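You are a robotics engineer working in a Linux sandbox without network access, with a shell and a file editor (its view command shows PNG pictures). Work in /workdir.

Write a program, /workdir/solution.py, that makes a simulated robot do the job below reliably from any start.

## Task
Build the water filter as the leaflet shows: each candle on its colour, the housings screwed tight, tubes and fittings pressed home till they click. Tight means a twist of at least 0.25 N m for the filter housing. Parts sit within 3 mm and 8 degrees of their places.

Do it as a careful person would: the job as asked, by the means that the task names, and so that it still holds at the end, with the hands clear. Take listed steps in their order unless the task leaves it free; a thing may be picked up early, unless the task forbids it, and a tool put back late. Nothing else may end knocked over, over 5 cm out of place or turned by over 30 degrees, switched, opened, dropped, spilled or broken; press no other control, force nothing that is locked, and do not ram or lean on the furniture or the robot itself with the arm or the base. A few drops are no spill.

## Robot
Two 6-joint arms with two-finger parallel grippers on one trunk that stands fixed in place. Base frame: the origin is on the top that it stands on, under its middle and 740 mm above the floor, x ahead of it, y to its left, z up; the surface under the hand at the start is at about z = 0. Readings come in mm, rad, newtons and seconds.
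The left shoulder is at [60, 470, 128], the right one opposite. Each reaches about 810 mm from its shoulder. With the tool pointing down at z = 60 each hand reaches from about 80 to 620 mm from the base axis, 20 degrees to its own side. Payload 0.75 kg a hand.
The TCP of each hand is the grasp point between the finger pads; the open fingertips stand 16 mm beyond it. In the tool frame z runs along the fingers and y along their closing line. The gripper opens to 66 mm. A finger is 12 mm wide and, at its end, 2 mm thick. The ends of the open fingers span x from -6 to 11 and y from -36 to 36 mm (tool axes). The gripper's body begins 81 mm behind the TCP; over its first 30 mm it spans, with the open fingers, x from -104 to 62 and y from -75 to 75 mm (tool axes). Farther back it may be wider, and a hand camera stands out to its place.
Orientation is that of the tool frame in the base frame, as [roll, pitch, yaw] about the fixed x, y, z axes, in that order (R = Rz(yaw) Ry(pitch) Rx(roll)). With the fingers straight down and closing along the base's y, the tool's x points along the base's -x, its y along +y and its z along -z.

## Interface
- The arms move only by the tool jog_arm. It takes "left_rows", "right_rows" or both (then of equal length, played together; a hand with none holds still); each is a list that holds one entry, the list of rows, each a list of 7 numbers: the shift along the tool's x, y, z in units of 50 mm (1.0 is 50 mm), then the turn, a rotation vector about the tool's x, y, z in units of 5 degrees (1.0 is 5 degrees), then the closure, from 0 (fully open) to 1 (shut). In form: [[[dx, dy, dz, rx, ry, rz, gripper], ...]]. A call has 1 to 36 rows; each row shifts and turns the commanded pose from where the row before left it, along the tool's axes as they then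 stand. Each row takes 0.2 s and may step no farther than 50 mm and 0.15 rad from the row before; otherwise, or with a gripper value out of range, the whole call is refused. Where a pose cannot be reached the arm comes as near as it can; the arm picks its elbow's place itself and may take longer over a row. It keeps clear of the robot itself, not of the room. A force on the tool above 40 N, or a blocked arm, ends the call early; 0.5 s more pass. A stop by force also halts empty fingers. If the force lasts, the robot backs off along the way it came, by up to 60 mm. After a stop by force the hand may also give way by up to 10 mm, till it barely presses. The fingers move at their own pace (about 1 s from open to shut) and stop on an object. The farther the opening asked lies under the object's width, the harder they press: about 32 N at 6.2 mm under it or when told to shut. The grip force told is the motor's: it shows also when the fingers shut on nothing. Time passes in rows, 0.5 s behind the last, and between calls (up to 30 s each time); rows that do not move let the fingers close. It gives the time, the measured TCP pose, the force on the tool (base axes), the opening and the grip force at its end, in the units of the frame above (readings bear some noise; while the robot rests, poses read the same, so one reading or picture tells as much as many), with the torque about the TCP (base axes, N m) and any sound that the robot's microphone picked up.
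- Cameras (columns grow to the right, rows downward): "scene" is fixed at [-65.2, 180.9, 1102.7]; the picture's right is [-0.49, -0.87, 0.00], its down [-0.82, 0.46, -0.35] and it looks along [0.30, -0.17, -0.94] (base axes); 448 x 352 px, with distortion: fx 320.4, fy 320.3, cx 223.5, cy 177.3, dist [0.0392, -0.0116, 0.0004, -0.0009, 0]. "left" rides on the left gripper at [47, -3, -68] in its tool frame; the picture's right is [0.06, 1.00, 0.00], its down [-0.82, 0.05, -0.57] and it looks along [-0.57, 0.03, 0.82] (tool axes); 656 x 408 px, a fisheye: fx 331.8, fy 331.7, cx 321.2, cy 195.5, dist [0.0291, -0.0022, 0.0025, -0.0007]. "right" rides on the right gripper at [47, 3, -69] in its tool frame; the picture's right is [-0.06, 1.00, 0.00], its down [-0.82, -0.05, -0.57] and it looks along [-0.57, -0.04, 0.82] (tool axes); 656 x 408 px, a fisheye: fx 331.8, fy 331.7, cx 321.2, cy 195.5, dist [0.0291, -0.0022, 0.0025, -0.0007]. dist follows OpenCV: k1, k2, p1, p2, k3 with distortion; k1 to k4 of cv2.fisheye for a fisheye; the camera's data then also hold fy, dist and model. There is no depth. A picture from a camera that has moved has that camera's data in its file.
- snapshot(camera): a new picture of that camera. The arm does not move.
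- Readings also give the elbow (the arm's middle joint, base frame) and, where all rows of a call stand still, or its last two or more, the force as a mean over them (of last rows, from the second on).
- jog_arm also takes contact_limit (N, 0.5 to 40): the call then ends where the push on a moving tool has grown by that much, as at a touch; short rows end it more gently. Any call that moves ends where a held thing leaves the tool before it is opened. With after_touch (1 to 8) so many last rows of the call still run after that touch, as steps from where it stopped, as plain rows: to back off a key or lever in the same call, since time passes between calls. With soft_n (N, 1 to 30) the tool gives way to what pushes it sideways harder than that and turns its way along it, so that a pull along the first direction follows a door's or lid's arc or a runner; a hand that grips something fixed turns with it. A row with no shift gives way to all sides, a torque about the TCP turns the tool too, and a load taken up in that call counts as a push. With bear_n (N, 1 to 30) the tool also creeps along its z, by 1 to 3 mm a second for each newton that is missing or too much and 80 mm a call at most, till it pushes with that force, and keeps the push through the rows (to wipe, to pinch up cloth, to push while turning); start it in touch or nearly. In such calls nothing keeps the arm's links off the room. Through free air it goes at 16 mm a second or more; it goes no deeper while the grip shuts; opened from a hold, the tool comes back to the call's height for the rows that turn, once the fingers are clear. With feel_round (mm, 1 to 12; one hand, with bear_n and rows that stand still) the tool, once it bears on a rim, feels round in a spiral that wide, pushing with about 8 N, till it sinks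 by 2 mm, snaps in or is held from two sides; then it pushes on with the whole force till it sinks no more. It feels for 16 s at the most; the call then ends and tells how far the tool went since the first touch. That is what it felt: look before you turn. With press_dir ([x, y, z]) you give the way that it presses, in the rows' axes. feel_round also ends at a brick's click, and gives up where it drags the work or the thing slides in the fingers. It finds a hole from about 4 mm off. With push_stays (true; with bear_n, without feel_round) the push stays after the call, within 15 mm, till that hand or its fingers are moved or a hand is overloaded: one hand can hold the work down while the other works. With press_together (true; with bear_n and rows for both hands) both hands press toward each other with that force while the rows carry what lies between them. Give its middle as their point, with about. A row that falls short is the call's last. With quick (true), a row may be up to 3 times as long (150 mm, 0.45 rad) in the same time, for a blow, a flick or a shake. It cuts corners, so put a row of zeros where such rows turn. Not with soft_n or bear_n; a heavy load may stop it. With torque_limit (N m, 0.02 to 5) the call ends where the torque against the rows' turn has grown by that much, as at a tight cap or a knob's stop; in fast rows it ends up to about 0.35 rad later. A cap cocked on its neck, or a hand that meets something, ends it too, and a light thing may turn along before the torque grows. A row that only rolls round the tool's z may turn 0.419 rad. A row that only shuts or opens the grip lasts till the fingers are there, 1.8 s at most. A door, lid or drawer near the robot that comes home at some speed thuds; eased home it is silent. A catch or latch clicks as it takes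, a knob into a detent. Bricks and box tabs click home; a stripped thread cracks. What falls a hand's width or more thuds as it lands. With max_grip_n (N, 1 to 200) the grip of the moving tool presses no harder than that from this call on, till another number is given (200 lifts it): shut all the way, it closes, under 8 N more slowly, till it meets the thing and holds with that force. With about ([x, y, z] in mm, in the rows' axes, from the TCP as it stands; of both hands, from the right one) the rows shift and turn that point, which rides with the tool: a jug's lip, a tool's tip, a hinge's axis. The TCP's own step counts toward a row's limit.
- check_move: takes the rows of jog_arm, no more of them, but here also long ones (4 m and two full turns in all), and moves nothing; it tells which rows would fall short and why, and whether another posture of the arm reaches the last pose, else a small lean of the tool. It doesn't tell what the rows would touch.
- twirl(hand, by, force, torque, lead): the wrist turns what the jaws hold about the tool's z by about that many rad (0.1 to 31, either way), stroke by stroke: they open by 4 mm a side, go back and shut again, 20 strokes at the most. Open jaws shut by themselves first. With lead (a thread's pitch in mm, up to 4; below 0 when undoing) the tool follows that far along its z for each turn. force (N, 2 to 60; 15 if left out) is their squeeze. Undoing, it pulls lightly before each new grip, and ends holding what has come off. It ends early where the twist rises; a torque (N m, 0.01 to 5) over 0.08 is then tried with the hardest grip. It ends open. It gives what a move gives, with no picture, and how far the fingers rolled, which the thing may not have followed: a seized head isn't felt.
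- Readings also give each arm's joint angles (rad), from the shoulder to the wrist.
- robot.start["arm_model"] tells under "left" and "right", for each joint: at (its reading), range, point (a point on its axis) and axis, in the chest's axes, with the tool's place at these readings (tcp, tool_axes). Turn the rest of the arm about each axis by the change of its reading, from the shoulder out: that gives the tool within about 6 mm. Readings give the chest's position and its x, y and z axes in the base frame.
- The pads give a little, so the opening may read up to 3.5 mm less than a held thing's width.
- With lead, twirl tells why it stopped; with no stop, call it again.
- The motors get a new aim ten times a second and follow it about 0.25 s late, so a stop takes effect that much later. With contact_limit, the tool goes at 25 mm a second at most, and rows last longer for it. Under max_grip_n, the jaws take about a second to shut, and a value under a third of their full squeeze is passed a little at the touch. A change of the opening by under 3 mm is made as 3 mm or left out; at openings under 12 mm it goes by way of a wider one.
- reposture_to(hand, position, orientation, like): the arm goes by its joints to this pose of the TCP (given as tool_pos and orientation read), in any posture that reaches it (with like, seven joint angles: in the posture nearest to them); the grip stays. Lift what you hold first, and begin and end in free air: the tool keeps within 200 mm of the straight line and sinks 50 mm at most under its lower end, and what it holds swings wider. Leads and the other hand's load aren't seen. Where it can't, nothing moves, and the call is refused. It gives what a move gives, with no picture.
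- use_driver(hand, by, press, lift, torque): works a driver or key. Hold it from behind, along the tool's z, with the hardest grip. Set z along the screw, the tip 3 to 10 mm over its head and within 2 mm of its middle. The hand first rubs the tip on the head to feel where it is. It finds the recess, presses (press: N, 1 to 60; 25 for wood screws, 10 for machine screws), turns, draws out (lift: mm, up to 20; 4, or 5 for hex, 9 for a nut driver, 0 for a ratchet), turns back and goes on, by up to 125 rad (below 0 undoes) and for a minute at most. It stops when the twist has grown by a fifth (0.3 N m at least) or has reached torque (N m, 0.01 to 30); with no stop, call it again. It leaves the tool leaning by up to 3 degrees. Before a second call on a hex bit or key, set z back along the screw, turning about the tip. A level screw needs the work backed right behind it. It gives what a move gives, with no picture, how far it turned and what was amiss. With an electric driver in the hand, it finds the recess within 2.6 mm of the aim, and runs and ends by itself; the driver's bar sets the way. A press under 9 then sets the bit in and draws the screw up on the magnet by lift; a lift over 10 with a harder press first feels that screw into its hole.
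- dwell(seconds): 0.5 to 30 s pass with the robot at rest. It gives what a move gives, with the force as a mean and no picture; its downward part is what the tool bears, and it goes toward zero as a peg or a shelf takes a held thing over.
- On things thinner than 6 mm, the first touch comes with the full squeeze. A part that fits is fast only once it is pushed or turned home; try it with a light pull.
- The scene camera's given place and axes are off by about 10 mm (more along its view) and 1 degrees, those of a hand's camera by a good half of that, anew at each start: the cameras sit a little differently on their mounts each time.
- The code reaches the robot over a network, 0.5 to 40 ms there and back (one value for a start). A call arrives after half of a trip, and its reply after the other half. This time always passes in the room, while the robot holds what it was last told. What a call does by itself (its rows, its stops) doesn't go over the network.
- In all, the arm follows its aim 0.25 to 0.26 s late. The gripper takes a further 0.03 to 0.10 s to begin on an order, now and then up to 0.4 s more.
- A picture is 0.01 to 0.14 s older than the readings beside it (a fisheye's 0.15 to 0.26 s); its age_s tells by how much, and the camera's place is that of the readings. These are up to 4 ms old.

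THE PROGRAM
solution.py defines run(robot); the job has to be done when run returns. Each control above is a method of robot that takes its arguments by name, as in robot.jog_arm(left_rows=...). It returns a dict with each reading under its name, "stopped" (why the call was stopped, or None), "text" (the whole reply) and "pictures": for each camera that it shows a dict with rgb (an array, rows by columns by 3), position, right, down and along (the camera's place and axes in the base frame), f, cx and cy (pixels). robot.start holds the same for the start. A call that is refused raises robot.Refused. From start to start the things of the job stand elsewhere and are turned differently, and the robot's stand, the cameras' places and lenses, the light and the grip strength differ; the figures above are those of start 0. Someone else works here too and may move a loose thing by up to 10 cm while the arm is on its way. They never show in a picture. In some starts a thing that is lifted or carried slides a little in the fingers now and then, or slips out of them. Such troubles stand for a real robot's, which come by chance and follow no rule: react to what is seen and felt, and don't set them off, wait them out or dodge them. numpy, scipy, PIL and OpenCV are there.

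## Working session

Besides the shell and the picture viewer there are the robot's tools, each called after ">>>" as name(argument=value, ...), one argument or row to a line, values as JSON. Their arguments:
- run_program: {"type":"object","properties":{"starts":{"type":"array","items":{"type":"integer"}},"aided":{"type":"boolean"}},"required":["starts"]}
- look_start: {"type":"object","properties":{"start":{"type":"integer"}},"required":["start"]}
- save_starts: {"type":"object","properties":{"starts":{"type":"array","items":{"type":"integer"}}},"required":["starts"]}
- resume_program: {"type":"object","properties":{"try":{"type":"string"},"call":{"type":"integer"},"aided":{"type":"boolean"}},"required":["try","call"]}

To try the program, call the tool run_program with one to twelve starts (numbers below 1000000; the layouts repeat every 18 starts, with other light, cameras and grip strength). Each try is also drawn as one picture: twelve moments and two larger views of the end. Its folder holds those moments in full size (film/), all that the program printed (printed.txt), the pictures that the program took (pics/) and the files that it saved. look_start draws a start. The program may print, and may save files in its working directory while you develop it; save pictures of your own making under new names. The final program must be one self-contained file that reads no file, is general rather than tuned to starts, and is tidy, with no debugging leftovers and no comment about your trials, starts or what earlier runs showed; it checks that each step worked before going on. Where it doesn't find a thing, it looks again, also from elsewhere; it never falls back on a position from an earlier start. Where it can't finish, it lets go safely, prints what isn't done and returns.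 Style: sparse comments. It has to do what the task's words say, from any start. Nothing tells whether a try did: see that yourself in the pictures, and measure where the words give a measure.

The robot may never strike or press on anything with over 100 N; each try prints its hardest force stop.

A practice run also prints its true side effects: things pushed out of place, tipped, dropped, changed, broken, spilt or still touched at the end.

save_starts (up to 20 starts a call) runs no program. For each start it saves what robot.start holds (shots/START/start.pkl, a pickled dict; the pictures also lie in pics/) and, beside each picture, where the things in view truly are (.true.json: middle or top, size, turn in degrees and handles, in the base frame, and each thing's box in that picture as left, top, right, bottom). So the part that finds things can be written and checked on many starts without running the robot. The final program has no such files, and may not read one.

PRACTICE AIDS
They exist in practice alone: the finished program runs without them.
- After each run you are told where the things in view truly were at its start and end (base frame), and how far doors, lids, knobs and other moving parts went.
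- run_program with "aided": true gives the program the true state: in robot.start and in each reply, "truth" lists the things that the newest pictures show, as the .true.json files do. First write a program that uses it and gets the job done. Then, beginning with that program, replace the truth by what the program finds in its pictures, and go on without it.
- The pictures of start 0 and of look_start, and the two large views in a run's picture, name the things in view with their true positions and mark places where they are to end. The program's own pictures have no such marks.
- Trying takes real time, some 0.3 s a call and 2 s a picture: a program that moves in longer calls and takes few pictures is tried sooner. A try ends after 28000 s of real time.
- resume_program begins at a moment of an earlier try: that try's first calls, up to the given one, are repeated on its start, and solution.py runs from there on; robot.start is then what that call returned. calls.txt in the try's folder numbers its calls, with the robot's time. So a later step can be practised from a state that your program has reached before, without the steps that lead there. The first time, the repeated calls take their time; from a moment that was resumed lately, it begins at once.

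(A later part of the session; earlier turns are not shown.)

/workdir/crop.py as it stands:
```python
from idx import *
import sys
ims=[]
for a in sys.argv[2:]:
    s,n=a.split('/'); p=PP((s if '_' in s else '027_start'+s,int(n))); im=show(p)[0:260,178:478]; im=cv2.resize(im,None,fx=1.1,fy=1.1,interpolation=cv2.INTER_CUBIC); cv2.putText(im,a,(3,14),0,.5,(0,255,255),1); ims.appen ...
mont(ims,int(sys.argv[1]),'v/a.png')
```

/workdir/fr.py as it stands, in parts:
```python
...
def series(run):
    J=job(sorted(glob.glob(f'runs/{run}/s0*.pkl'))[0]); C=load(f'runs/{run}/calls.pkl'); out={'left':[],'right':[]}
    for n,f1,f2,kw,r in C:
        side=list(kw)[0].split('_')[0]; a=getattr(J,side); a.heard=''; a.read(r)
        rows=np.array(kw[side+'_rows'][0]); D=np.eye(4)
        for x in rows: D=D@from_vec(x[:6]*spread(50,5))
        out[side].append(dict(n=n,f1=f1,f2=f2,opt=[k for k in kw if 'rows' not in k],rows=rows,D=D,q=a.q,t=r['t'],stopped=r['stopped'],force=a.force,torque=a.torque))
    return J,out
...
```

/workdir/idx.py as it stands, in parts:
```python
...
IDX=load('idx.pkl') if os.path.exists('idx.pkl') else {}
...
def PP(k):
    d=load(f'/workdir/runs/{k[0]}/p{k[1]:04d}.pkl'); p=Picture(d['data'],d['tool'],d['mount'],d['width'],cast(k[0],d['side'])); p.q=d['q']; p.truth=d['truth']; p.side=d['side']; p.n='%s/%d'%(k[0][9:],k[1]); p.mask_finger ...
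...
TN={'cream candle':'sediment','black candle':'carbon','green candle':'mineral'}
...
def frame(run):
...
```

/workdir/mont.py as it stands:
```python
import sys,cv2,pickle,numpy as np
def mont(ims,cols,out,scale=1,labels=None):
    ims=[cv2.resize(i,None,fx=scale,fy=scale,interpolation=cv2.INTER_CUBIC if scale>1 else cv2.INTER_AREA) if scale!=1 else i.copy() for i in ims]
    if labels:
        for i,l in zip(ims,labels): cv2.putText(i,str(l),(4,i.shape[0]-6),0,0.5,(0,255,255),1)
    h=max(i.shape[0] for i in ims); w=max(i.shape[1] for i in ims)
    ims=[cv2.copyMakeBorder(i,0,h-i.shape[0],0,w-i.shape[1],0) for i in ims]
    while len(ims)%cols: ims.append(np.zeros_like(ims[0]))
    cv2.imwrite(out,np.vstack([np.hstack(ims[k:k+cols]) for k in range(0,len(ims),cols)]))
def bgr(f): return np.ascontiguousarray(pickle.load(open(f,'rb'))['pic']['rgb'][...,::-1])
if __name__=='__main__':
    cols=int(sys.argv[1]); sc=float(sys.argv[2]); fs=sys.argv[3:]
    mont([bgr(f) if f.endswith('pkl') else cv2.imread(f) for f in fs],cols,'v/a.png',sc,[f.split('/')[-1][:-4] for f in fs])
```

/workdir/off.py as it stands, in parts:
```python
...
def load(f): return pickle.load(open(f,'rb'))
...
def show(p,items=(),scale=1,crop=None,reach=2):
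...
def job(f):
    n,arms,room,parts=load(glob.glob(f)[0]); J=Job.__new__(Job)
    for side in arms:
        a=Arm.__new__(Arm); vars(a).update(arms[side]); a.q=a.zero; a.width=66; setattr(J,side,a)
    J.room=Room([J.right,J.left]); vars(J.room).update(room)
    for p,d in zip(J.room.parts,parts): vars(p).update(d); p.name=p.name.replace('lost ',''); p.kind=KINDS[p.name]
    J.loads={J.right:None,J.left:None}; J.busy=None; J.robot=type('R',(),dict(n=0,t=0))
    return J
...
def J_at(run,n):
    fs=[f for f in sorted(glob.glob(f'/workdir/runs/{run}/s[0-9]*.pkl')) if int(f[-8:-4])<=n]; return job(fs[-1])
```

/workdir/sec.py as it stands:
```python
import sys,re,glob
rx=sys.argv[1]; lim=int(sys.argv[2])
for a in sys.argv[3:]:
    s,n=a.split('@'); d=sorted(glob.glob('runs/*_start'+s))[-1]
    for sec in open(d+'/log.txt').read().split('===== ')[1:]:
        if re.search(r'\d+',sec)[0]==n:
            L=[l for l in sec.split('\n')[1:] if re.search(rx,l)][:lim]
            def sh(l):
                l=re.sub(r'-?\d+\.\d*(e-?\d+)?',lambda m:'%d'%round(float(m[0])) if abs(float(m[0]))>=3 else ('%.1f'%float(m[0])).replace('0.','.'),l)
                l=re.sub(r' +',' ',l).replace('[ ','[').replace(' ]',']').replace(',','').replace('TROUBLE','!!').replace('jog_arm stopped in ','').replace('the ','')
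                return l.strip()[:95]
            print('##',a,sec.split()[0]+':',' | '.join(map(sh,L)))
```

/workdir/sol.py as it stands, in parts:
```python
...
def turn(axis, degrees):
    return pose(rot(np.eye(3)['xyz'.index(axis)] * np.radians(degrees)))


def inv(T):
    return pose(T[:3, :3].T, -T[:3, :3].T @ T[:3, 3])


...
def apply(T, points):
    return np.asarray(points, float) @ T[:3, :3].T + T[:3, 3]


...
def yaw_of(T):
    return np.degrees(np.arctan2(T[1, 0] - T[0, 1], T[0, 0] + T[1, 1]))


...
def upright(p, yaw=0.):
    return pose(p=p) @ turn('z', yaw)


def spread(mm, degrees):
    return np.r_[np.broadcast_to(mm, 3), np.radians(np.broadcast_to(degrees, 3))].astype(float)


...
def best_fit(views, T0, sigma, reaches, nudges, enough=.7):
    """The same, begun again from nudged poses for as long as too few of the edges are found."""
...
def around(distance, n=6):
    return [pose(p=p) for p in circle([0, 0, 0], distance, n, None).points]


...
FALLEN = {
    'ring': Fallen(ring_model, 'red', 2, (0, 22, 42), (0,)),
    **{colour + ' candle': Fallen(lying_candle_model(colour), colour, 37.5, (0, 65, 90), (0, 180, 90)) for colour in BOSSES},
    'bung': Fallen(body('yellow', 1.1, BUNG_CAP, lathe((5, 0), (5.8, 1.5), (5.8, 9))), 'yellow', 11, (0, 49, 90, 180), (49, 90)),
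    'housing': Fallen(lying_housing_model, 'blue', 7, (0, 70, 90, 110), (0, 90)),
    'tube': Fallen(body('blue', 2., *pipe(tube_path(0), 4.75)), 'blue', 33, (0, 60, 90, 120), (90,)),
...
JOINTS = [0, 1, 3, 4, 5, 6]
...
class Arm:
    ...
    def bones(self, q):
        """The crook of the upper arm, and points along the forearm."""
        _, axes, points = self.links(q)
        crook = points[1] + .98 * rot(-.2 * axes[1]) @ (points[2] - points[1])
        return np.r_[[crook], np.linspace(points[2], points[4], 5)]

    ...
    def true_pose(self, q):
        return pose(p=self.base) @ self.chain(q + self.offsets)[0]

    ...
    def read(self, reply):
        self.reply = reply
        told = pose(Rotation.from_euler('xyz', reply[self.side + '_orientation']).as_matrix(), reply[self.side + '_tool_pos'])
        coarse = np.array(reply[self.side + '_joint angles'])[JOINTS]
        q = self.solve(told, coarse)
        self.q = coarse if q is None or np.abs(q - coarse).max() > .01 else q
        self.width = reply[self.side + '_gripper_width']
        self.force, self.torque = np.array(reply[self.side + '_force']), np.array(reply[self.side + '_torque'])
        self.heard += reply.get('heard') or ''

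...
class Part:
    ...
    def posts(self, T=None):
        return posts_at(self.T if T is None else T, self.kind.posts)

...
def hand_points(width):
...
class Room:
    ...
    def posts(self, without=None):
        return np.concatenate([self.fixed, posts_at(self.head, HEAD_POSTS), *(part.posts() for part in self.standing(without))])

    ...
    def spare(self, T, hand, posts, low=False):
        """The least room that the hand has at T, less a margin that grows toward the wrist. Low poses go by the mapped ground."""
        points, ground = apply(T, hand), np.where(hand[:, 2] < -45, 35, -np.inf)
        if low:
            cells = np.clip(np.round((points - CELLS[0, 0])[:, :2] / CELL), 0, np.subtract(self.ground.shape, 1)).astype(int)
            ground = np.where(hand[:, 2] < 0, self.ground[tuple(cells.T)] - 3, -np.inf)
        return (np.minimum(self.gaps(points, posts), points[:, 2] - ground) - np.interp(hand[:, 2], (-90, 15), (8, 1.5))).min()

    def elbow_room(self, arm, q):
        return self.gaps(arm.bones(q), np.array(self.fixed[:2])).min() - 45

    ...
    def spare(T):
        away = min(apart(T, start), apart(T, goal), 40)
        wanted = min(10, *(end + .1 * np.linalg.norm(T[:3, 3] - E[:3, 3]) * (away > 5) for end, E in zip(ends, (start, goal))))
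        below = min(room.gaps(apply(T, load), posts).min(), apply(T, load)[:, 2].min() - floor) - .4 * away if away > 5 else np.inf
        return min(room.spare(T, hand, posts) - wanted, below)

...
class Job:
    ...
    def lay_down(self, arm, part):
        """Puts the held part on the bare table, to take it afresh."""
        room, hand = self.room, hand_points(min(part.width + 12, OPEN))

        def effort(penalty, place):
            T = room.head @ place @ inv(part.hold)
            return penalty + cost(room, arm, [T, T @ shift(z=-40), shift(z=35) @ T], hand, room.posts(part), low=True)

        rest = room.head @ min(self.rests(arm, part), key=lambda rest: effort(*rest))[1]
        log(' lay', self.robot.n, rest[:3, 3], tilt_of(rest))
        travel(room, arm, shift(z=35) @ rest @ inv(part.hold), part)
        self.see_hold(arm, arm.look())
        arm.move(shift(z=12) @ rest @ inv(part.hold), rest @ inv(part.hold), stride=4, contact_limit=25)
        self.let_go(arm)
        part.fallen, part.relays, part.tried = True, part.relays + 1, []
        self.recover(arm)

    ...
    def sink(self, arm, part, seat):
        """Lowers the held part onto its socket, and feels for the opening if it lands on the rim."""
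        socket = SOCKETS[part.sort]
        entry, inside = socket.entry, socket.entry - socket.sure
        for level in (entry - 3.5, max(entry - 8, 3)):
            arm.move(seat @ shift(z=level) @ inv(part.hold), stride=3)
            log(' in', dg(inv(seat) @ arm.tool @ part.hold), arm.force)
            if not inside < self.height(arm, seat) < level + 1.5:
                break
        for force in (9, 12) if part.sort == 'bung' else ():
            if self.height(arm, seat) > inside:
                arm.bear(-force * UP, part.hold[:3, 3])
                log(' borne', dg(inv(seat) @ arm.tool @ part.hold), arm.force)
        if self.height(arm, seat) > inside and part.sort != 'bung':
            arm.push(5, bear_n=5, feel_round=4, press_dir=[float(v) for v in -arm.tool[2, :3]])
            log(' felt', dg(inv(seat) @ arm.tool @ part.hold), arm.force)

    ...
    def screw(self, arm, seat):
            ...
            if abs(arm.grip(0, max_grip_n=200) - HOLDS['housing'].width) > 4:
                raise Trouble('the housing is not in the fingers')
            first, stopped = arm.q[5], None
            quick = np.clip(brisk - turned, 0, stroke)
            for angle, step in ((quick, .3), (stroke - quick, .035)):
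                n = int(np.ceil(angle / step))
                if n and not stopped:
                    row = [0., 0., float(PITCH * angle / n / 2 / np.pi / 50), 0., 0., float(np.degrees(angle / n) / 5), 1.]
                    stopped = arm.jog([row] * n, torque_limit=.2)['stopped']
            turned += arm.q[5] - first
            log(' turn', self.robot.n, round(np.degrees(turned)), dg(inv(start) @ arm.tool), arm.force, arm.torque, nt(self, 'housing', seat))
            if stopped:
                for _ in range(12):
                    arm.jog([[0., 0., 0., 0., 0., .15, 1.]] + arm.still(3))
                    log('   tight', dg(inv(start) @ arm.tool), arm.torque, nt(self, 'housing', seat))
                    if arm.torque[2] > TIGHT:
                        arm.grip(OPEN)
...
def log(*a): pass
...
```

```bash
cd /workdir && cat > ev.py <<'EOF'
from idx import *
import re
def events(pre):
    out=[]
    for d in sorted(glob.glob(f'runs/{pre}_start*')):
        run=d[5:]; ns=sorted(k[1] for k in IDX if k[0]==run)
        for sec in open(d+'/log.txt').read().split('===== ')[1:]:
            m=re.match(r'([a-z ]+) (\d+)',sec); name,n0=m[1],int(m[2]); s=None
            for l in sec.split('\n'):
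                if l.startswith(' sought'): s=int(l.split()[1])
                if l.startswith(' lies'):
                    m=re.match(r' lies (\d+) \[(.*?)\] (\S+) (\S+) (\d+) (\d+)',l); n=int(m[1]); p=np.array(m[2].split(),float)
                    pn=[k for k in ns if s<=k<=n]
                    ts=[t for t in IDX[run,pn[-1]]['truth'] if TN.get(name,name) in t['name']]
                    t=min(ts,key=lambda t:np.linalg.norm(apply(frame(run),t['centre'])[:2]-p[:2]),default=None)
                    if t and np.linalg.norm(apply(frame(run),t['centre'])[:2]-p[:2])>70: t=None
                    out.append(dict(run=run,name=name,n0=n0,ns=pn,p=p,tilt=float(m[3]),low=float(m[4]),hits=int(m[5]),tried=int(m[6]),t=t))
    return out
if __name__=='__main__':
    import sys
    E=events(sys.argv[1]); pickle.dump(E,open('ev%s.pkl'%sys.argv[1],'wb'))
    from collections import Counter
    print(Counter(e['name'].split()[-1] for e in E))
    for sort in 'ring candle bung housing tube gauge elbow knob'.split():
        seen=set(); L=[]
        for e in E:
            if e['name'].endswith(sort) and e['t']:
                k=(e['run'],*np.round(np.array(e['t']['centre'])/4))
                if k not in seen: seen.add(k); L.append('%d@%d>%.0f'%(e['t']['tilt'],e['t']['foot_top_z'][0],e['tilt']))
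        print(sort,' '.join(L))
EOF
OMP_NUM_THREADS=1 python3 ev.py 029
cat > t15.py <<'EOF'
from idx import *
E=[e for e in load('ev029.pkl') if e['name']=='bung' and (e['run'][-2:],e['ns'][-1]) in (('60',550),('49',547),('57',451))]
ims=[]
for e in E:
    ps=[PP((e['run'],n)) for n in e['ns']]; M=FALLEN['bung'].model
    T=upright([*e['p'][:2],17])@turn('y',180)
    f=best_fit([(p,p.camera,M) for p in ps[1:]],T,spread((10,10,3),.01),(14,8,5,3,2),around(6),.9)
    print(f.T[:3,3],f.hits,f.tried)
    for p in ps: ims.append(show(p,[(f.T,M)],4,(apply(f.T,[0,0,9]),32)))
mont(ims,4,'v/a.png')
EOF
OMP_NUM_THREADS=1 python3 t15.py
```

```text
Counter({'bung': 97, 'candle': 55, 'tube': 43, 'elbow': 41, 'knob': 34, 'ring': 22, 'gauge': 18, 'housing': 17})
ring 0@16>0 0@16>1 130@-8>49 180@0>1 15@0>15 19@28>18 22@27>22 0@16>1 0@16>5 60@-10>59 0@0>5 63@-8>62 31@1>31 21@26>21
candle 35@-4>34 90@-6>90 0@44>2 0@44>1 90@0>90 90@0>90 90@0>90 90@-7>90 90@-6>90 180@0>3 14@24>13 90@-4>89 180@0>1 121@-2>59 90@-7>90 65@0>64 0@0>1 90@-3>88 90@-6>90 90@-5>90 90@-1>90 90@-6>91 90@-7>91
bung 1@111>59 0@56>179 90@-2>89 50@-7>50 180@30>178 0@5>2 0@5>13 0@0>23 180@30>35 90@25>81 90@-2>90 180@0>27 14@-2>38 0@5>51 90@-2>89 49@-7>162 0@0>60 90@-3>89 0@5>4 49@-9>48 50@-7>51 0@5>44 180@0>97 49@-8>47 180@0>62 180@0>96 49@-6>48 50@-7>45 90@-5>91 180@30>162 90@-5>91 49@-9>49 180@0>168 90@-2>88 50@-9>49
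housing 0@0>91 0@0>70 91@-9>91 91@-11>91 91@-12>90 92@2>93 90@2>90 0@0>0 0@0>81 91@-10>91 91@-5>91 0@0>0 1@18>90
tube 90@0>88 90@0>88 90@0>88 90@0>94 90@0>89 90@0>88 90@30>93 90@0>88 90@0>90 90@0>90 90@0>91 90@0>83 90@0>91 90@0>92 90@0>92 58@15>57 90@21>90 90@0>92 90@0>89 0@30>4 90@0>87 90@0>89 90@0>88 90@0>91 90@0>88 90@0>89 90@0>89
gauge 0@5>2 90@-1>90
elbow 90@0>8 90@0>78 90@0>90 90@0>88 90@0>82 55@14>67 90@0>92 90@0>96 90@0>92 4@30>14 90@21>91 90@0>86 4@30>11 90@0>90 90@0>81 90@0>85 90@0>82 3@4>89
knob 
[ 331.87 -374.21   16.28] 112 210
[ 379.32 -258.41   18.44] 95 210
[ 372.73 -298.57   17.38] 75 210
```

View /workdir/v/a.png

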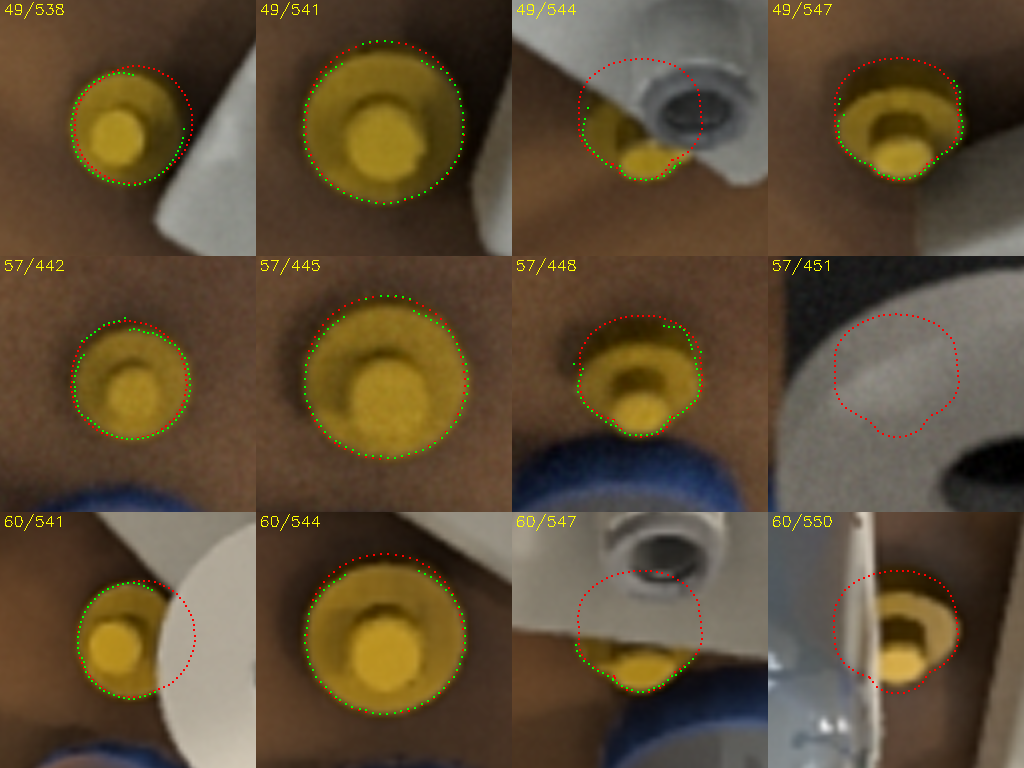

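```bash
cd /workdir && sed -i "s/return l.strip()\[:95\]/return re.sub(r' yaw -?\\\\d+','',re.sub(r'(track \\\\d+) \\\\[.*?\\\\]',r'\\\\1',l)).strip()[:80]/" sec.py && python3 sec.py 'FORCED|lies|TROUBLE|relay|lay |track' 16 49@1528 53@1543 54@1212 50@1607 52@1590 53@2133 56@1491 57@1465
```

```text
## 49@1528 gauge: track 1535 107 113 | track 1538 108 114 | FORCED DROP 1542 [299 -.6 80] | !! 1543 dropped | lies 1560 [330 42 20] 91 -.9 430 518 TRUE [353 145] z[5 47] tilt 0 | relay? 198 40 | track 1563 124 140 | track 1566 129 142 | lay 1573 [431 -156 4] 58 | lies 1605 [370 -209 -11] 52 -15 183 461 TRUE [353 145] z[5 47] tilt 0 | lies 1626 [422 -157 19] 91 -1.9 362 465 TRUE [353 145] z[5 47] tilt 0 | track 1629 123 143 | track 1632 40 144 | !! 1632 gauge is not where it was | lies 1671 [421 -157 19] 91 -1.7 356 465 TRUE [353 145] z[5 47] tilt 0 | track 1674 124 143
## 53@1543 gauge: track 1549 106 114 | track 1552 108 113 | FORCED DROP 1558 [223 -65 67] | !! 1559 dropped | lies 1633 [299 -248 21] 88 2.4 48 110 TRUE [247 -46] z[16 78] tilt 69 | !! 1642 no gauge is found | lies 1699 [295 -175 26] 88 6 35 59 TRUE [247 -46] z[16 78] tilt 69 | !! 1720 no gauge is found | lies 1789 [299 -248 23] 87 4 46 108 TRUE [247 -46] z[16 78] tilt 69 | !! 1798 no gauge is found | lies 1856 [292 -125 18] 87 -.8 38 191 TRUE [247 -46] z[16 78] tilt 69 | lies 1877 [299 -254 27] 86 8 43 96 TRUE [247 -46] z[16 78] tilt 69 | !! 1886 no gauge is found
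## 54@1212 gauge: track 1219 111 114 | track 1222 107 113 | FORCED DROP 1226 [243 -54 74] | !! 1227 dropped | lies 1256 [145 -146 -11] 54 -15 25 460 TRUE [297 23] z[-1.0 41] tilt 90 | lies 1289 [300 45 19] 90 -1.3 194 443 TRUE [297 23] z[-1.0 41] tilt 90 | !! 1319 no gauge is found | lies 1343 [158 -148 -2.1] 67 -10 35 444 TRUE [297 23] z[-1.0 41] tilt 90 | lies 1376 [288 25 41] 81 26 60 357 TRUE [297 23] z[-1.0 41] tilt 90 | !! 1406 no gauge is found | lies 1454 [300 45 19] 90 -.8 193 450 TRUE [297 23] z[-1.0 41] tilt 90 | !! 1484 no gauge is found
## 50@1607 knob: track 1613 123 123 | track 1616 112 122 | FORCED DROP 1624 [275 -306 226] | !! 1625 dropped | lies 1641 [259 -497 14] 90 .1 291 413 | relay? inf 49 | track 1647 39 91 | track 1650 18 92 | !! 1650 knob is not where it was | lies 1665 [259 -497 13] 91 -.9 267 384 | relay? inf 49 | track 1671 61 89 | track 1674 55 90 | lay 1680 [163 -195 14] 90 | lies 1700 [171 -199 11] 87 -3.0 225 359 | track 1703 31 90
## 52@1590 knob: track 1596 72 72 | track 1599 53 70 | FORCED DROP 1605 [283 -296 224] | !! 1606 dropped | lies 1619 [400 -307 13] 78 -.1 83 267 | lies 1631 [401 -307 12] 88 -1.4 78 275 | lies 1661 [381 -312 14] 84 .8 141 345 | lies 1679 [401 -309 17] 97 1.6 125 298 | !! 1712 no knob is found | lies 1736 [386 -312 11] 54 .1 86 241 | lies 1757 [401 -309 14] 99 -2.6 134 307 | lies 1775 [400 -310 16] 90 2.8 132 308 | !! 1808 no knob is found | lies 1820 [401 -307 13] 79 .1 83 265 | lies 1832 [397 -317 10] 42 1.3 49 276 | lies 1862 [401 -308 14] 98 -1.8 141 303
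## 53@2133 knob: track 2139 122 123 | track 2142 71 97 | FORCED DROP 2146 [279 -317 203] | !! 2147 dropped | lies 2160 [364 -277 17] 92 2.4 117 291 | lies 2172 [383 -280 16] 86 2.1 131 268 | relay? inf 57 | track 2175 36 118 | !! 2175 knob is not where it was | lies 2190 [365 -277 17] 86 3 146 296 | relay? 104 51 | track 2193 34 92 | track 2196 17 89 | !! 2196 knob is not where it was | lies 2211 [383 -280 16] 87 2.6 149 298 | relay? inf 63
## 56@1491 knob: track 1497 122 123 | track 1500 87 97 | FORCED DROP 1504 [364 -457 225] | !! 1505 dropped | lies 1518 [455 -495 21] 164 -.8 325 464 | relay? inf 52 | track 1521 68 114 | track 1524 46 92 | lay 1528 [405 -375 14] 90 | !! 1543 right arm met something on its way | !! 1550 right arm met something on its way | !! 1557 right arm met something on its way | !! 1564 right arm met something on its way | !! 1571 right arm met something on its way | !! 1578 right arm met something on its way | lies 1590 [411 -379 14] 90 .5 212 360
## 57@1465 knob: track 1471 54 66 | track 1474 5 63 | !! 1474 knob is not where it was | track 1483 46 86 | track 1486 70 122 | FORCED DROP 1492 [378 -522 347] | !! 1493 dropped | lies 1533 [129 -630 -4] 21 -9 260 365 | !! 1573 no knob is found | lies 1612 [128 -631 -5] 24 -10 249 362 | !! 1652 no knob is found | lies 1691 [117 -630 -1.2] 70 -14 257 371 | !! 1731 no knob is found
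```

```bash
cd /workdir && OMP_NUM_THREADS=1 python3 crop.py 4 029_start57/1471 029_start57/1474 029_start60/1554 029_start57/1483 029_start50/1647 029_start50/1650 029_start53/2193 029_start49/1632
```

```text
(no output)
```

View /workdir/v/a.png

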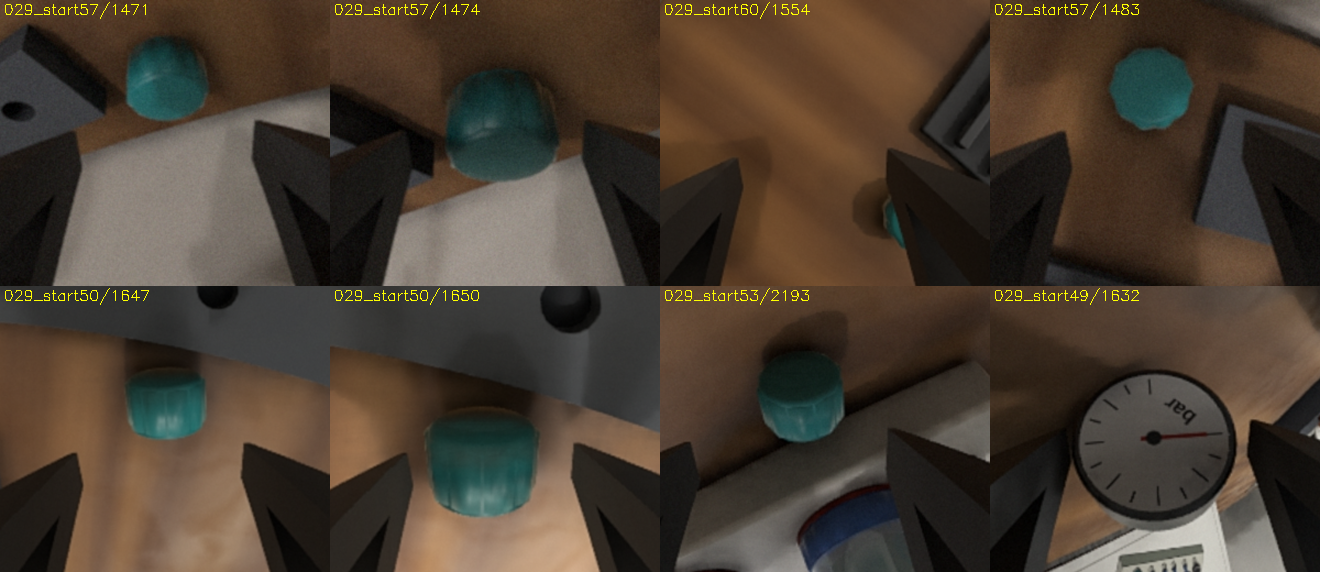

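```bash
cd /workdir && cat > col.py <<'EOF'
from off import *
import sys,re
for d in sorted(glob.glob('runs/%s_start*'%sys.argv[1])):
    C=load(d+'/calls.pkl'); last=None; cnt=0
    for n,f1,f2,kw,r in C:
        if r['stopped'] and 'torque_limit' not in kw and 'feel_round' not in kw and 'contact_limit' not in kw:
            side=list(kw)[0].split('_')[0]; p=np.array(r[side+'_tool_pos'])
            if last is not None and np.linalg.norm(p-last)<25: continue
            last=p; R=Rotation.from_euler('xyz',r[side+'_orientation']).as_matrix()
            msg=re.sub(r'stopped in |the |; the comm.*','',r['stopped'])
            if 'left tool' in msg and 'force' not in msg and len(sys.argv)<3: continue
            print(d[-2:],n,f1,f2,side[0],p.round(),'z',R[:,2].round(1),'x',R[:,0].round(1),msg[:75])
EOF
python3 col.py 029 | sed 's/  */ /g; s/\. / /g; s/\.\]/]/g; s/0\././g'
```

```text
49 554 drive settle r [ 340 -361 46] z [-0 .2 -1 ] x [-1 -.3 -0 ] row 2 (right hand): force on tool passed its limit at 61 N (readings are fr
50 850 drive settle r [ 309 -117 57] z [ .2 -.4 -.9] x [-.5 -.8 .2] row 1 (right hand): force on tool passed its limit at 41 N (readings are fr
50 1402 drive move r [ 166 -189 123] z [ .2 .6 -.8] x [-.2 -.7 -.6] row 4 (right hand): arm was blocked (upper arm on something outside)
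50 1409 drive move r [ 160 -202 167] z [ .1 .4 -.9] x [-.3 -.8 -.4] row 5 (right hand): arm was blocked (upper arm on something outside)
50 1411 drive travel r [ 163 -200 216] z [ .1 .4 -.9] x [-.3 -.8 -.4] row 2 (right hand): arm was blocked (upper arm on something outside)
50 1678 drive settle r [ 258 -507 20] z [ .1 -.3 -1 ] x [ .3 -.9 .3] row 1 (right hand): force on tool passed its limit at 44 N (readings are fr
53 911 drive settle r [ 383 -346 42] z [ .2 -.1 -1 ] x [-.7 .7 -.2] row 3 (right hand): force on tool passed its limit at 49 N (readings are fr
53 959 drive move r [ 465 -331 111] z [ .4 -.3 -.9] x [ .4 .9 -.1] row 3 (right hand): force on tool passed its limit at 42 N (readings are fr
53 1077 drive move r [ 368 -232 93] z [ .1 -.3 -1 ] x [ .2 -.9 .3] row 4 (right hand): force on tool passed its limit at 56 N (readings are fr
53 1181 drive move r [ 313 -276 157] z [ 0 -0 -1] x [-.7 -.7 -0 ] row 2 (right hand): force on tool passed its limit at 42 N (readings are fr
53 1488 drive settle r [ 250 -131 51] z [ .6 -.4 -.8] x [-.6 .5 -.7] row 1 (right hand): force on tool passed its limit at 40 N (readings are fr
53 1993 drive settle l [200 155 25] z [ .4 -.7 -.6] x [-.2 .6 -.8] row 1 (left hand): force on tool passed its limit at 43 N (readings are fro
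53 2032 drive settle l [333 53 40] z [ .1 -.1 -1 ] x [-1 -.2 -0 ] row 3 (left hand): force on tool passed its limit at 44 N (readings are fro
53 2237 drive settle r [ 380 -295 22] z [-0 .6 -.8] x [-1 .1 .1] row 2 (right hand): force on tool passed its limit at 47 N (readings are fr
54 741 drive travel r [ 153 -174 93] z [ .1 -.7 -.7] x [-.5 -.6 .6] row 18 (right hand): force on tool passed its limit at 49 N (readings are f
54 886 drive travel r [ 373 -496 146] z [ .7 .2 -.7] x [-.5 .8 -.2] row 7 (right hand): arm was blocked (hand on something outside)
54 1644 drive travel l [124 30 77] z [ .7 -.7 -.3] x [ .4 -0 .9] row 29 (left hand): force on tool passed its limit at 50 N (readings are fr
55 1736 grip grasp r [ 117 -176 15] z [-.2 .6 -.8] x [ .3 -.7 -.6] row 1 (right hand): force on tool passed its limit at 65 N (readings are fr
55 1863 grip grasp l [268 86 54] z [-.1 -.3 -1 ] x [ 0 1 -.3] row 1 (left hand): force on tool passed its limit at 40 N (readings are fro
56 1063 grip grasp r [ 174 -219 24] z [ .8 -0 -.6] x [-.6 -0 -.8] row 1 (right hand): force on tool passed its limit at 50 N (readings are fr
56 1222 grip grasp r [104 -45 22] z [-.3 .6 -.7] x [ .4 -.6 -.7] row 1 (right hand): force on tool passed its limit at 49 N (readings are fr
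56 1543 drive travel r [ 281 -384 290] z [ .4 -0 -.9] x [-.9 0 -.4] row 13 (right hand): arm was blocked (upper arm on something outside)
57 429 grip grasp r [ 370 -405 22] z [ .3 .1 -.9] x [-.8 .5 -.2] row 1 (right hand): force on tool passed its limit at 49 N (readings are fr
57 750 drive move r [ 362 -249 66] z [ .5 -0 -.9] x [-0 -1 0] row 4 (right hand): force on tool passed its limit at 42 N (readings are fr
58 342 drive settle r [461 -62 32] z [ .6 -.2 -.8] x [-.1 -1 .3] row 1 (right hand): force on tool passed its limit at 40 N (readings are fr
58 803 drive move r [ 344 -236 72] z [-.3 .2 -.9] x [-.9 -.1 .3] row 4 (right hand): force on tool passed its limit at 44 N (readings are fr
58 1186 drive settle r [ 200 -152 254] z [ .7 .7 -.1] x [ .5 -.6 -.6] row 21 (right hand): arm was blocked (upper arm on something outside)
58 1187 drive move r [ 180 -147 214] z [ .6 .7 -.3] x [ .7 -.7 -.3] row 12 (right hand): arm was blocked (upper arm on something outside)
58 1246 drive settle r [ 70 -130 163] z [-0 .8 -.5] x [1 .2 .2] row 6 (right hand): arm was blocked (upper arm on something outside)
59 1022 drive move r [ 166 -172 147] z [ .2 .7 -.7] x [-.2 -.7 -.7] row 3 (right hand): arm was blocked (upper arm on something outside)
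59 1024 drive move r [ 168 -168 181] z [ .2 .6 -.8] x [-.2 -.7 -.7] row 5 (right hand): arm was blocked (upper arm on something outside)
60 682 drive settle r [ 388 -285 47] z [ 0 0 -1] x [-.8 -.7 -0 ] row 3 (right hand): force on tool passed its limit at 46 N (readings are fr
60 705 drive settle r [ 377 -305 36] z [ .5 .4 -.7] x [.6 .5 .7] row 3 (right hand): force on tool passed its limit at 46 N (readings are fr
```

```bash
cd /workdir && cat > t16.py <<'EOF'
from off import *
for s,n in ((50,1402),(50,1409),(50,1411),(56,1543),(59,1022),(59,1024),(58,1185),(58,1186),(58,1187),(58,1246),(54,741),(54,886),(54,1644)):
    run='029_start%d'%s; J=J_at(run,n); c=next(c for c in load('runs/%s/calls.pkl'%run) if c[0]==n); side=list(c[3])[0].split('_')[0]; a=getattr(J,side)
    q=np.array(c[4][side+'_joint angles'])[JOINTS]; T=a.true_pose(q)
    b=a.bones(q); w=apply(inv(J.room.wall),b)[:,0]
    print(s,n,q,'room %.0f'%J.room.elbow_room(a,q),w[:2].round(),'elbow',b[1].round(),'wall y',(J.room.wall[1,3]).round(),round(yaw_of(J.room.wall)),'head y',J.room.head[:2,3].round(),'spare %.0f'%J.room.spare(T,hand_points(30),J.room.posts()))
EOF
OMP_NUM_THREADS=1 python3 t16.py; grep -n -B7 "#1186" runs/029_start58/log.txt | cut -c1-170;  grep -n -B4 "#1246" runs/029_start58/log.txt | cut -c1-170
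```

```text
50 1402 [ 1.18 -0.5   2.56  0.13  0.39 -0.19] room -23 [-18. -66.] elbow [  25. -553.  420.] wall y -600.0 -87 head y [ 310. -164.] spare 72
50 1409 [ 1.18 -0.5   2.31  0.07  0.89 -0.07] room -23 [-18. -66.] elbow [  25. -554.  420.] wall y -600.0 -87 head y [ 310. -164.] spare 110
50 1411 [ 1.17 -0.5   2.14  0.05  1.08 -0.03] room -24 [-17. -65.] elbow [  25. -554.  420.] wall y -600.0 -87 head y [ 310. -164.] spare 133
56 1543 [ 0.63 -0.64  1.99 -0.31  1.43  0.63] room 9 [-50. -77.] elbow [ -45. -546.  405.] wall y -602.0 -87 head y [ 298. -165.] spare 80
59 1022 [ 1.17 -0.52  2.55  0.32  0.31 -0.39] room -26 [-15. -61.] elbow [  22. -559.  418.] wall y -586.0 -85 head y [ 330. -151.] spare 88
59 1024 [ 1.17 -0.52  2.38  0.17  0.58 -0.24] room -26 [-15. -61.] elbow [  22. -559.  418.] wall y -586.0 -85 head y [ 330. -151.] spare 109
58 1185 [ 1.33 -0.21  2.53  0.72 -0.01 -0.86] room 44 [ -85. -142.] elbow [  60. -473.  434.] wall y -610.0 -89 head y [ 298. -174.] spare 53
58 1186 [ 1.57 -0.49  2.54  1.28 -0.81 -1.99] room -38 [ -3. -57.] elbow [  60. -559.  421.] wall y -610.0 -89 head y [ 298. -174.] spare 117
58 1187 [ 1.56 -0.49  2.55  1.49 -0.63 -2.44] room -38 [ -3. -57.] elbow [  59. -559.  421.] wall y -610.0 -89 head y [ 298. -174.] spare 102
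58 1246 [ 1.49 -0.48  2.58  1.07  0.11 -2.99] room -35 [ -6. -59.] elbow [  53. -556.  421.] wall y -610.0 -89 head y [ 298. -174.] spare 95
54 741 [ 1.39  0.43  1.63 -0.2   1.84  0.32] room 70 [-272. -326.] elbow [  92. -293.  376.] wall y -606.0 -87 head y [ 313. -170.] spare 47
54 886 [-0.39 -0.46  2.54  1.02  0.6  -0.19] room 32 [-209. -185.] elbow [ -13. -440.  423.] wall y -606.0 -87 head y [ 313. -170.] spare -27
54 1644 [ 1.79  0.34  2.28 -1.97  1.03 -0.24] room 75 [-995. -940.] elbow [ 26. 318. 391.] wall y -606.0 -87 head y [ 309. -172.] spare -42
440- track 1171 [ 0.06 -0.1  -0.4   0.2  -0.61 -0.3 ] 40 97
441- at [ 2.24 -0.14 -0.2   0.48  0.37 -0.01] [-2.4 -9.5  9.2]
442- width 58.2 28.9
443- rolled 1182 [-0.6   0.38  0.77  0.18 -1.35 -0.27] 44 79 not 39
444- hand 1182 [-0.18  0.04  0.08  0.   -1.05 -0.13] 39 79
445- spare 2.6
446- head [ 0.24 -2.83 -0.93 -0.05 -0.06 -0.3 ] 129 210
447:   #1186 t=1633 jog_arm stopped in row 21 (right hand): the arm was blocked (upper arm on something outside) ['the right upper arm leant on something, up to 45 N']
474- seen [-44.27  58.19 -12.68  37.18  13.18   3.57] TRUE [194.0, -179.0] z[-2.0, 80.0] tilt 40 yaw 88.0
475- hand 1239 [ 0.05  0.05 -0.09 -0.11  0.05 -0.02] 63 78
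476- spare 2.8
477- head [-0.04 -0.13 -0.28 -0.06 -0.05  0.02] 91 162
478:   #1246 t=1699 jog_arm stopped in row 6 (right hand): the arm was blocked (upper arm on something outside) ['the right upper arm leant on something, up to 50 N']
```

```bash
cd /workdir && cat > t17.py <<'EOF'
from off import *
for d in sorted(glob.glob('runs/02[89]_start*')):
    C=load(d+'/calls.pkl'); J=job(d+'/s0061.pkl') if glob.glob(d+'/s0061.pkl') else job(sorted(glob.glob(d+'/s0*.pkl'))[0]); s=d[5:]
    for side in ('right','left'):
        Q=np.array([c[4][side+'_joint angles'] for c in C if side+'_joint angles' in c[4]])[:,JOINTS]
        s+=' | q5 %.2f q4 %.2f'%(Q[:,4].min(),np.abs(Q[:,3]).max())
        if side=='right':
            r=[J.room.elbow_room(J.right,q) for q in Q]; k=np.argmin(r); s+=' room %.0f %s'%(r[k],J.right.bones(Q[k])[0].round())
    W=J.room.wall; n=W[:2,0]; print(s,'wall@0 %.0f yaw %.0f head yaw %.1f'%((W[:2,3]@n)/n[1],yaw_of(W)+90,yaw_of(J.room.head)))
EOF
OMP_NUM_THREADS=1 python3 t17.py | sed 's/  */ /g'; ls runs/029_start56/film | head -20; grep -h "#1543" runs/029_start56/log.txt
```

```text
028_start37 | q5 0.57 q4 0.63 room -3 [ 35. -585. 404.] | q5 0.56 q4 0.98 wall@0 -625 yaw 3 head yaw 3.2
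028_start38 | q5 0.61 q4 0.81 room -8 [ -4. -583. 398.] | q5 0.50 q4 1.11 wall@0 -616 yaw 2 head yaw 2.2
028_start39 | q5 0.52 q4 0.95 room -6 [ -33. -600. 381.] | q5 0.62 q4 1.05 wall@0 -636 yaw -2 head yaw -2.0
028_start40 | q5 0.56 q4 0.55 room -6 [ -3. -581. 399.] | q5 0.59 q4 1.04 wall@0 -616 yaw 1 head yaw 0.6
028_start41 | q5 0.48 q4 0.57 room 2 [ -5. -584. 397.] | q5 0.50 q4 1.03 wall@0 -627 yaw 6 head yaw 5.6
028_start42 | q5 0.76 q4 0.76 room 14 [ -4. -584. 398.] | q5 0.60 q4 0.18 wall@0 -638 yaw 5 head yaw 4.5
028_start43 | q5 0.67 q4 0.51 room -15 [ -1. -594. 394.] | q5 0.48 q4 0.90 wall@0 -620 yaw -1 head yaw -1.3
028_start44 | q5 0.58 q4 0.65 room -1 [ -5. -584. 397.] | q5 0.65 q4 0.98 wall@0 -624 yaw -1 head yaw -0.9
028_start45 | q5 0.52 q4 0.67 room 3 [ -5. -585. 397.] | q5 0.55 q4 1.05 wall@0 -629 yaw 3 head yaw 2.0
028_start46 | q5 0.51 q4 0.56 room 6 [ -4. -586. 397.] | q5 0.62 q4 0.99 wall@0 -633 yaw 3 head yaw 2.7
028_start47 | q5 0.59 q4 0.55 room 2 [ 20. -597. 397.] | q5 0.60 q4 1.02 wall@0 -640 yaw 1 head yaw 1.3
028_start48 | q5 0.59 q4 0.80 room -2 [ -55. -584. 380.] | q5 0.62 q4 1.09 wall@0 -621 yaw 3 head yaw 2.6
029_start49 | q5 -0.43 q4 2.34 room -10 [ 0. -605. 389.] | q5 0.40 q4 0.99 wall@0 -636 yaw 1 head yaw 0.6
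029_start50 | q5 0.26 q4 2.88 room -24 [ 4. -603. 391.] | q5 0.58 q4 1.12 wall@0 -621 yaw 3 head yaw 2.9
029_start51 | q5 -0.67 q4 1.04 room -23 [ 22. -626. 381.] | q5 0.61 q4 0.56 wall@0 -646 yaw 4 head yaw 4.6
029_start52 | q5 -0.42 q4 2.82 room 2 [ -2. -582. 399.] | q5 0.59 q4 1.02 wall@0 -626 yaw 4 head yaw 4.1
029_start53 | q5 0.61 q4 1.28 room 5 [ 1. -591. 396.] | q5 -0.55 q4 0.85 wall@0 -637 yaw 3 head yaw 3.3
029_start54 | q5 0.56 q4 1.16 room 0 [ -5. -584. 398.] | q5 0.18 q4 1.97 wall@0 -625 yaw 3 head yaw 2.6
029_start55 | q5 0.03 q4 1.94 room -1 [ 19. -583. 402.] | q5 0.06 q4 2.64 wall@0 -625 yaw 3 head yaw 3.2
029_start56 | q5 0.55 q4 1.69 room -2 [ -4. -582. 399.] | q5 0.57 q4 1.70 wall@0 -621 yaw 3 head yaw 2.1
029_start57 | q5 0.35 q4 1.85 room -8 [ -14. -603. 386.] | q5 0.60 q4 1.06 wall@0 -636 yaw -2 head yaw -1.9
029_start58 | q5 -1.03 q4 1.63 room -38 [ 60. -612. 392.] | q5 -1.23 q4 1.69 wall@0 -616 yaw 1 head yaw 0.7
029_start59 | q5 0.28 q4 2.93 room -26 [ 1. -608. 388.] | q5 0.55 q4 0.61 wall@0 -622 yaw 5 head yaw 5.6
029_start60 | q5 0.24 q4 2.19 room 7 [ 69. -259. 341.] | q5 0.61 q4 1.08 wall@0 -638 yaw 5 head yaw 4.5
00_0s.png
01_73s.png
02_124s.png
03_253s.png
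04_391s.png
05_661s.png
06_817s.png
07_1122s.png
08_1385s.png
09_1895s.png
10_2212s.png
11_2458s.png
   #1543 t=2298 jog_arm stopped in row 13 (right hand): the arm was blocked (upper arm on something outside) ['the right upper arm leant on something, up to 55 N']
```

```bash
cd /workdir && python3 sec.py 'FORCED|lies|TROUBLE|relay|lay ' 11 50@407 53@213 54@230 58@304 56@61 52@1273 53@1918 54@1515 58@1351 55@1340
```

```text
## 50@407 cream: FORCED DROP 420 [307 -76 109] | !! 421 dropped | lies 435 [370 -79 17] 90 -1.4 317 484 TRUE [406 -113] z[-6 44] tilt 90 | relay? inf 49 | lay 444 [148 -128 75] 180 | !! 444 there is no clear way for right arm | lay 446 [148 -128 75] 180 | !! 446 there is no clear way for right arm | lay 448 [148 -128 75] 180 | !! 448 there is no clear way for right arm | lay 449 [148 -128 75] 180
## 53@213 cream: FORCED DROP 226 [292 -90 79] | !! 227 dropped | lies 243 [445 -105 17] 90 -1.6 259 496 TRUE [415 -111] z[-6 45] tilt 90 | relay? 182 162 | lay 252 [140 -140 .0] .0 | lies 288 [143 -142 .2] 2.9 -.7 211 554 TRUE [151 -143] z[.0 75] tilt 180 | !! 300 there is no clear way for right arm | lies 316 [143 -141 -.4] 2.1 -1.1 178 563 TRUE [151 -143] z[.0 75] tilt 180 | lies 328 [143 -140 -.1] 1.4 -.6 190 558 TRUE [151 -143] z[.0 75] tilt 180 | !! 388 no cream candle is found | lies 403 [143 -140 -1.6] 1.5 -2.0 186 568 TRUE [151 -143] z[.0 75] tilt 180
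## 54@230 black: !! 247 right arm met something on its way | lies 261 [449 13 16] 89 -2.1 281 477 TRUE [411 20] z[-4 42] tilt 90 | !! 264 black candle is not where it was | lies 279 [375 27 17] 91 -2.4 250 483 TRUE [411 20] z[-4 42] tilt 90 | relay? inf 32 | lay 292 [152 -180 75] 180 | lies 312 [150 -180 1.1] .8 .8 216 556 TRUE [148 -181] z[.0 75] tilt 180 | lies 324 [150 -182 -.5] .6 -.7 179 566 TRUE [148 -181] z[.0 75] tilt 180 | !! 388 no black candle is found | lies 400 [150 -180 .8] .7 .6 221 558 TRUE [148 -181] z[.0 75] tilt 180 | lies 412 [150 -181 -.8] .5 -1.0 188 565 TRUE [148 -181] z[.0 75] tilt 180
## 58@304 green: FORCED DROP 318 [345 -204 138] | !! 319 dropped | lies 333 [463 -40 20] 88 1.5 280 556 TRUE [467 -80] z[-3 41] tilt 90 | relay? 195 63 | !! 342 hand does not get to green candle | lies 357 [465 -37 16] 91 -4 293 563 TRUE [467 -80] z[-3 41] tilt 90 | relay? 322 69 | !! 368 hand does not get to green candle | lies 383 [468 -112 16] 89 -2.6 280 563 TRUE [467 -80] z[-3 41] tilt 90 | relay? inf 70 | !! 395 hand does not get to green candle
## 56@61 ring: FORCED DROP 74 [291 -76 127] | !! 75 dropped | lies 91 [340 -143 23] 59 -.5 230 409 TRUE [331 -144] z[-10 61] tilt 60 | relay? inf inf | !! 91 ring cannot be reached | lies 106 [340 -143 23] 60 -.9 236 417 TRUE [331 -144] z[-10 61] tilt 60 | relay? inf inf | !! 106 ring cannot be reached | lies 121 [340 -143 24] 60 -.3 250 417 TRUE [331 -144] z[-10 61] tilt 60 | relay? inf inf | !! 121 ring cannot be reached
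## 52@1273 elbow: FORCED DROP 1286 [315 -22 70] | !! 1287 dropped | lies 1303 [325 16 -12] 8 -13 141 292 TRUE [328 20] z[.0 30] tilt 90 | lies 1315 [323 27 -14] 15 -15 124 298 TRUE [328 20] z[.0 30] tilt 90 | !! 1360 no elbow is found | lies 1372 [343 6 22] 95 -4 187 383 TRUE [328 20] z[.0 30] tilt 90 | relay? inf inf | !! 1372 elbow cannot be reached | lies 1387 [343 7 24] 96 -2.8 164 374 TRUE [328 20] z[.0 30] tilt 90 | lies 1399 [343 6 24] 99 -5 174 372 TRUE [328 20] z[.0 30] tilt 90 | relay? inf inf
## 53@1918 elbow: FORCED DROP 1934 [371 45 84] | !! 1935 dropped | lies 1951 [450 213 25] 85 18 263 399 TRUE [431 119] z[4 47] tilt 4 | relay? 50 46 | lay 1963 [179 115 6] 85 | lies 1983 [178 116 4] 80 -.9 235 383 TRUE [431 119] z[4 47] tilt 4 | lies 2024 [355 62 .3] 78 -5 178 385 TRUE [344 61] z[.0 16] tilt 90 | relay? 100 47 | !! 2032 hand does not get to elbow | lies 2047 [356 62 9] 90 .8 206 365 TRUE [344 58] z[.0 16] tilt 90 | relay? inf inf
## 54@1515 elbow: FORCED DROP 1528 [304 -23 65] | !! 1529 dropped | lies 1545 [346 29 5] 88 -2.0 225 380 TRUE [331 44] z[.0 16] tilt 90 | relay? 228 55 | lay 1558 [162 -7 6] 85 | lies 1578 [156 -1.5 3] 82 -1.9 234 385 TRUE [145 18] z[.0 16] tilt 90 | lies 1628 [263 -22 38] 67 29 231 405 TRUE [284 -16] z[14 66] tilt 55 | !! 1641 elbow sits badly in fingers | lay 1643 [170 19 6] 85 | !! 1644 left arm met something on its way | lay 1646 [170 19 6] 85
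## 58@1351 elbow: FORCED DROP 1364 [300 -28 69] | !! 1365 dropped | lies 1381 [392 -20 7] 90 -1.4 256 383 TRUE [380 -8] z[.0 16] tilt 90 | relay? 66 45 | lay 1394 [120 88 6] 85 | lies 1414 [119 89 1.2] 81 -4 234 392 TRUE [113 106] z[.0 16] tilt 90 | !! 1417 elbow is not where it was | lies 1432 [119 89 2.2] 81 -2.7 234 392 TRUE [113 106] z[.0 16] tilt 90 | !! 1435 elbow is not where it was | lies 1450 [119 89 2.5] 80 -2.4 248 378 TRUE [113 106] z[.0 16] tilt 90 | !! 1467 elbow sits badly in fingers
## 55@1340 tube: FORCED DROP 1353 [224 -142 92] | !! 1354 dropped | lies 1370 [229 54 2.0] 88 -3 292 522 TRUE [242 28] z[.0 10] tilt 90 | relay? inf 50 | lay 1380 [149 31 5] 90 | lies 1400 [150 31 5] 90 .0 500 590 TRUE [140 11] z[.0 10] tilt 90 | relay? inf 48 | !! 1411 hand does not get to tube | lies 1426 [150 31 5] 90 .0 510 590 TRUE [140 10] z[.0 10] tilt 90 | relay? inf 50 | lay 1439 [125 42 5] 90
```

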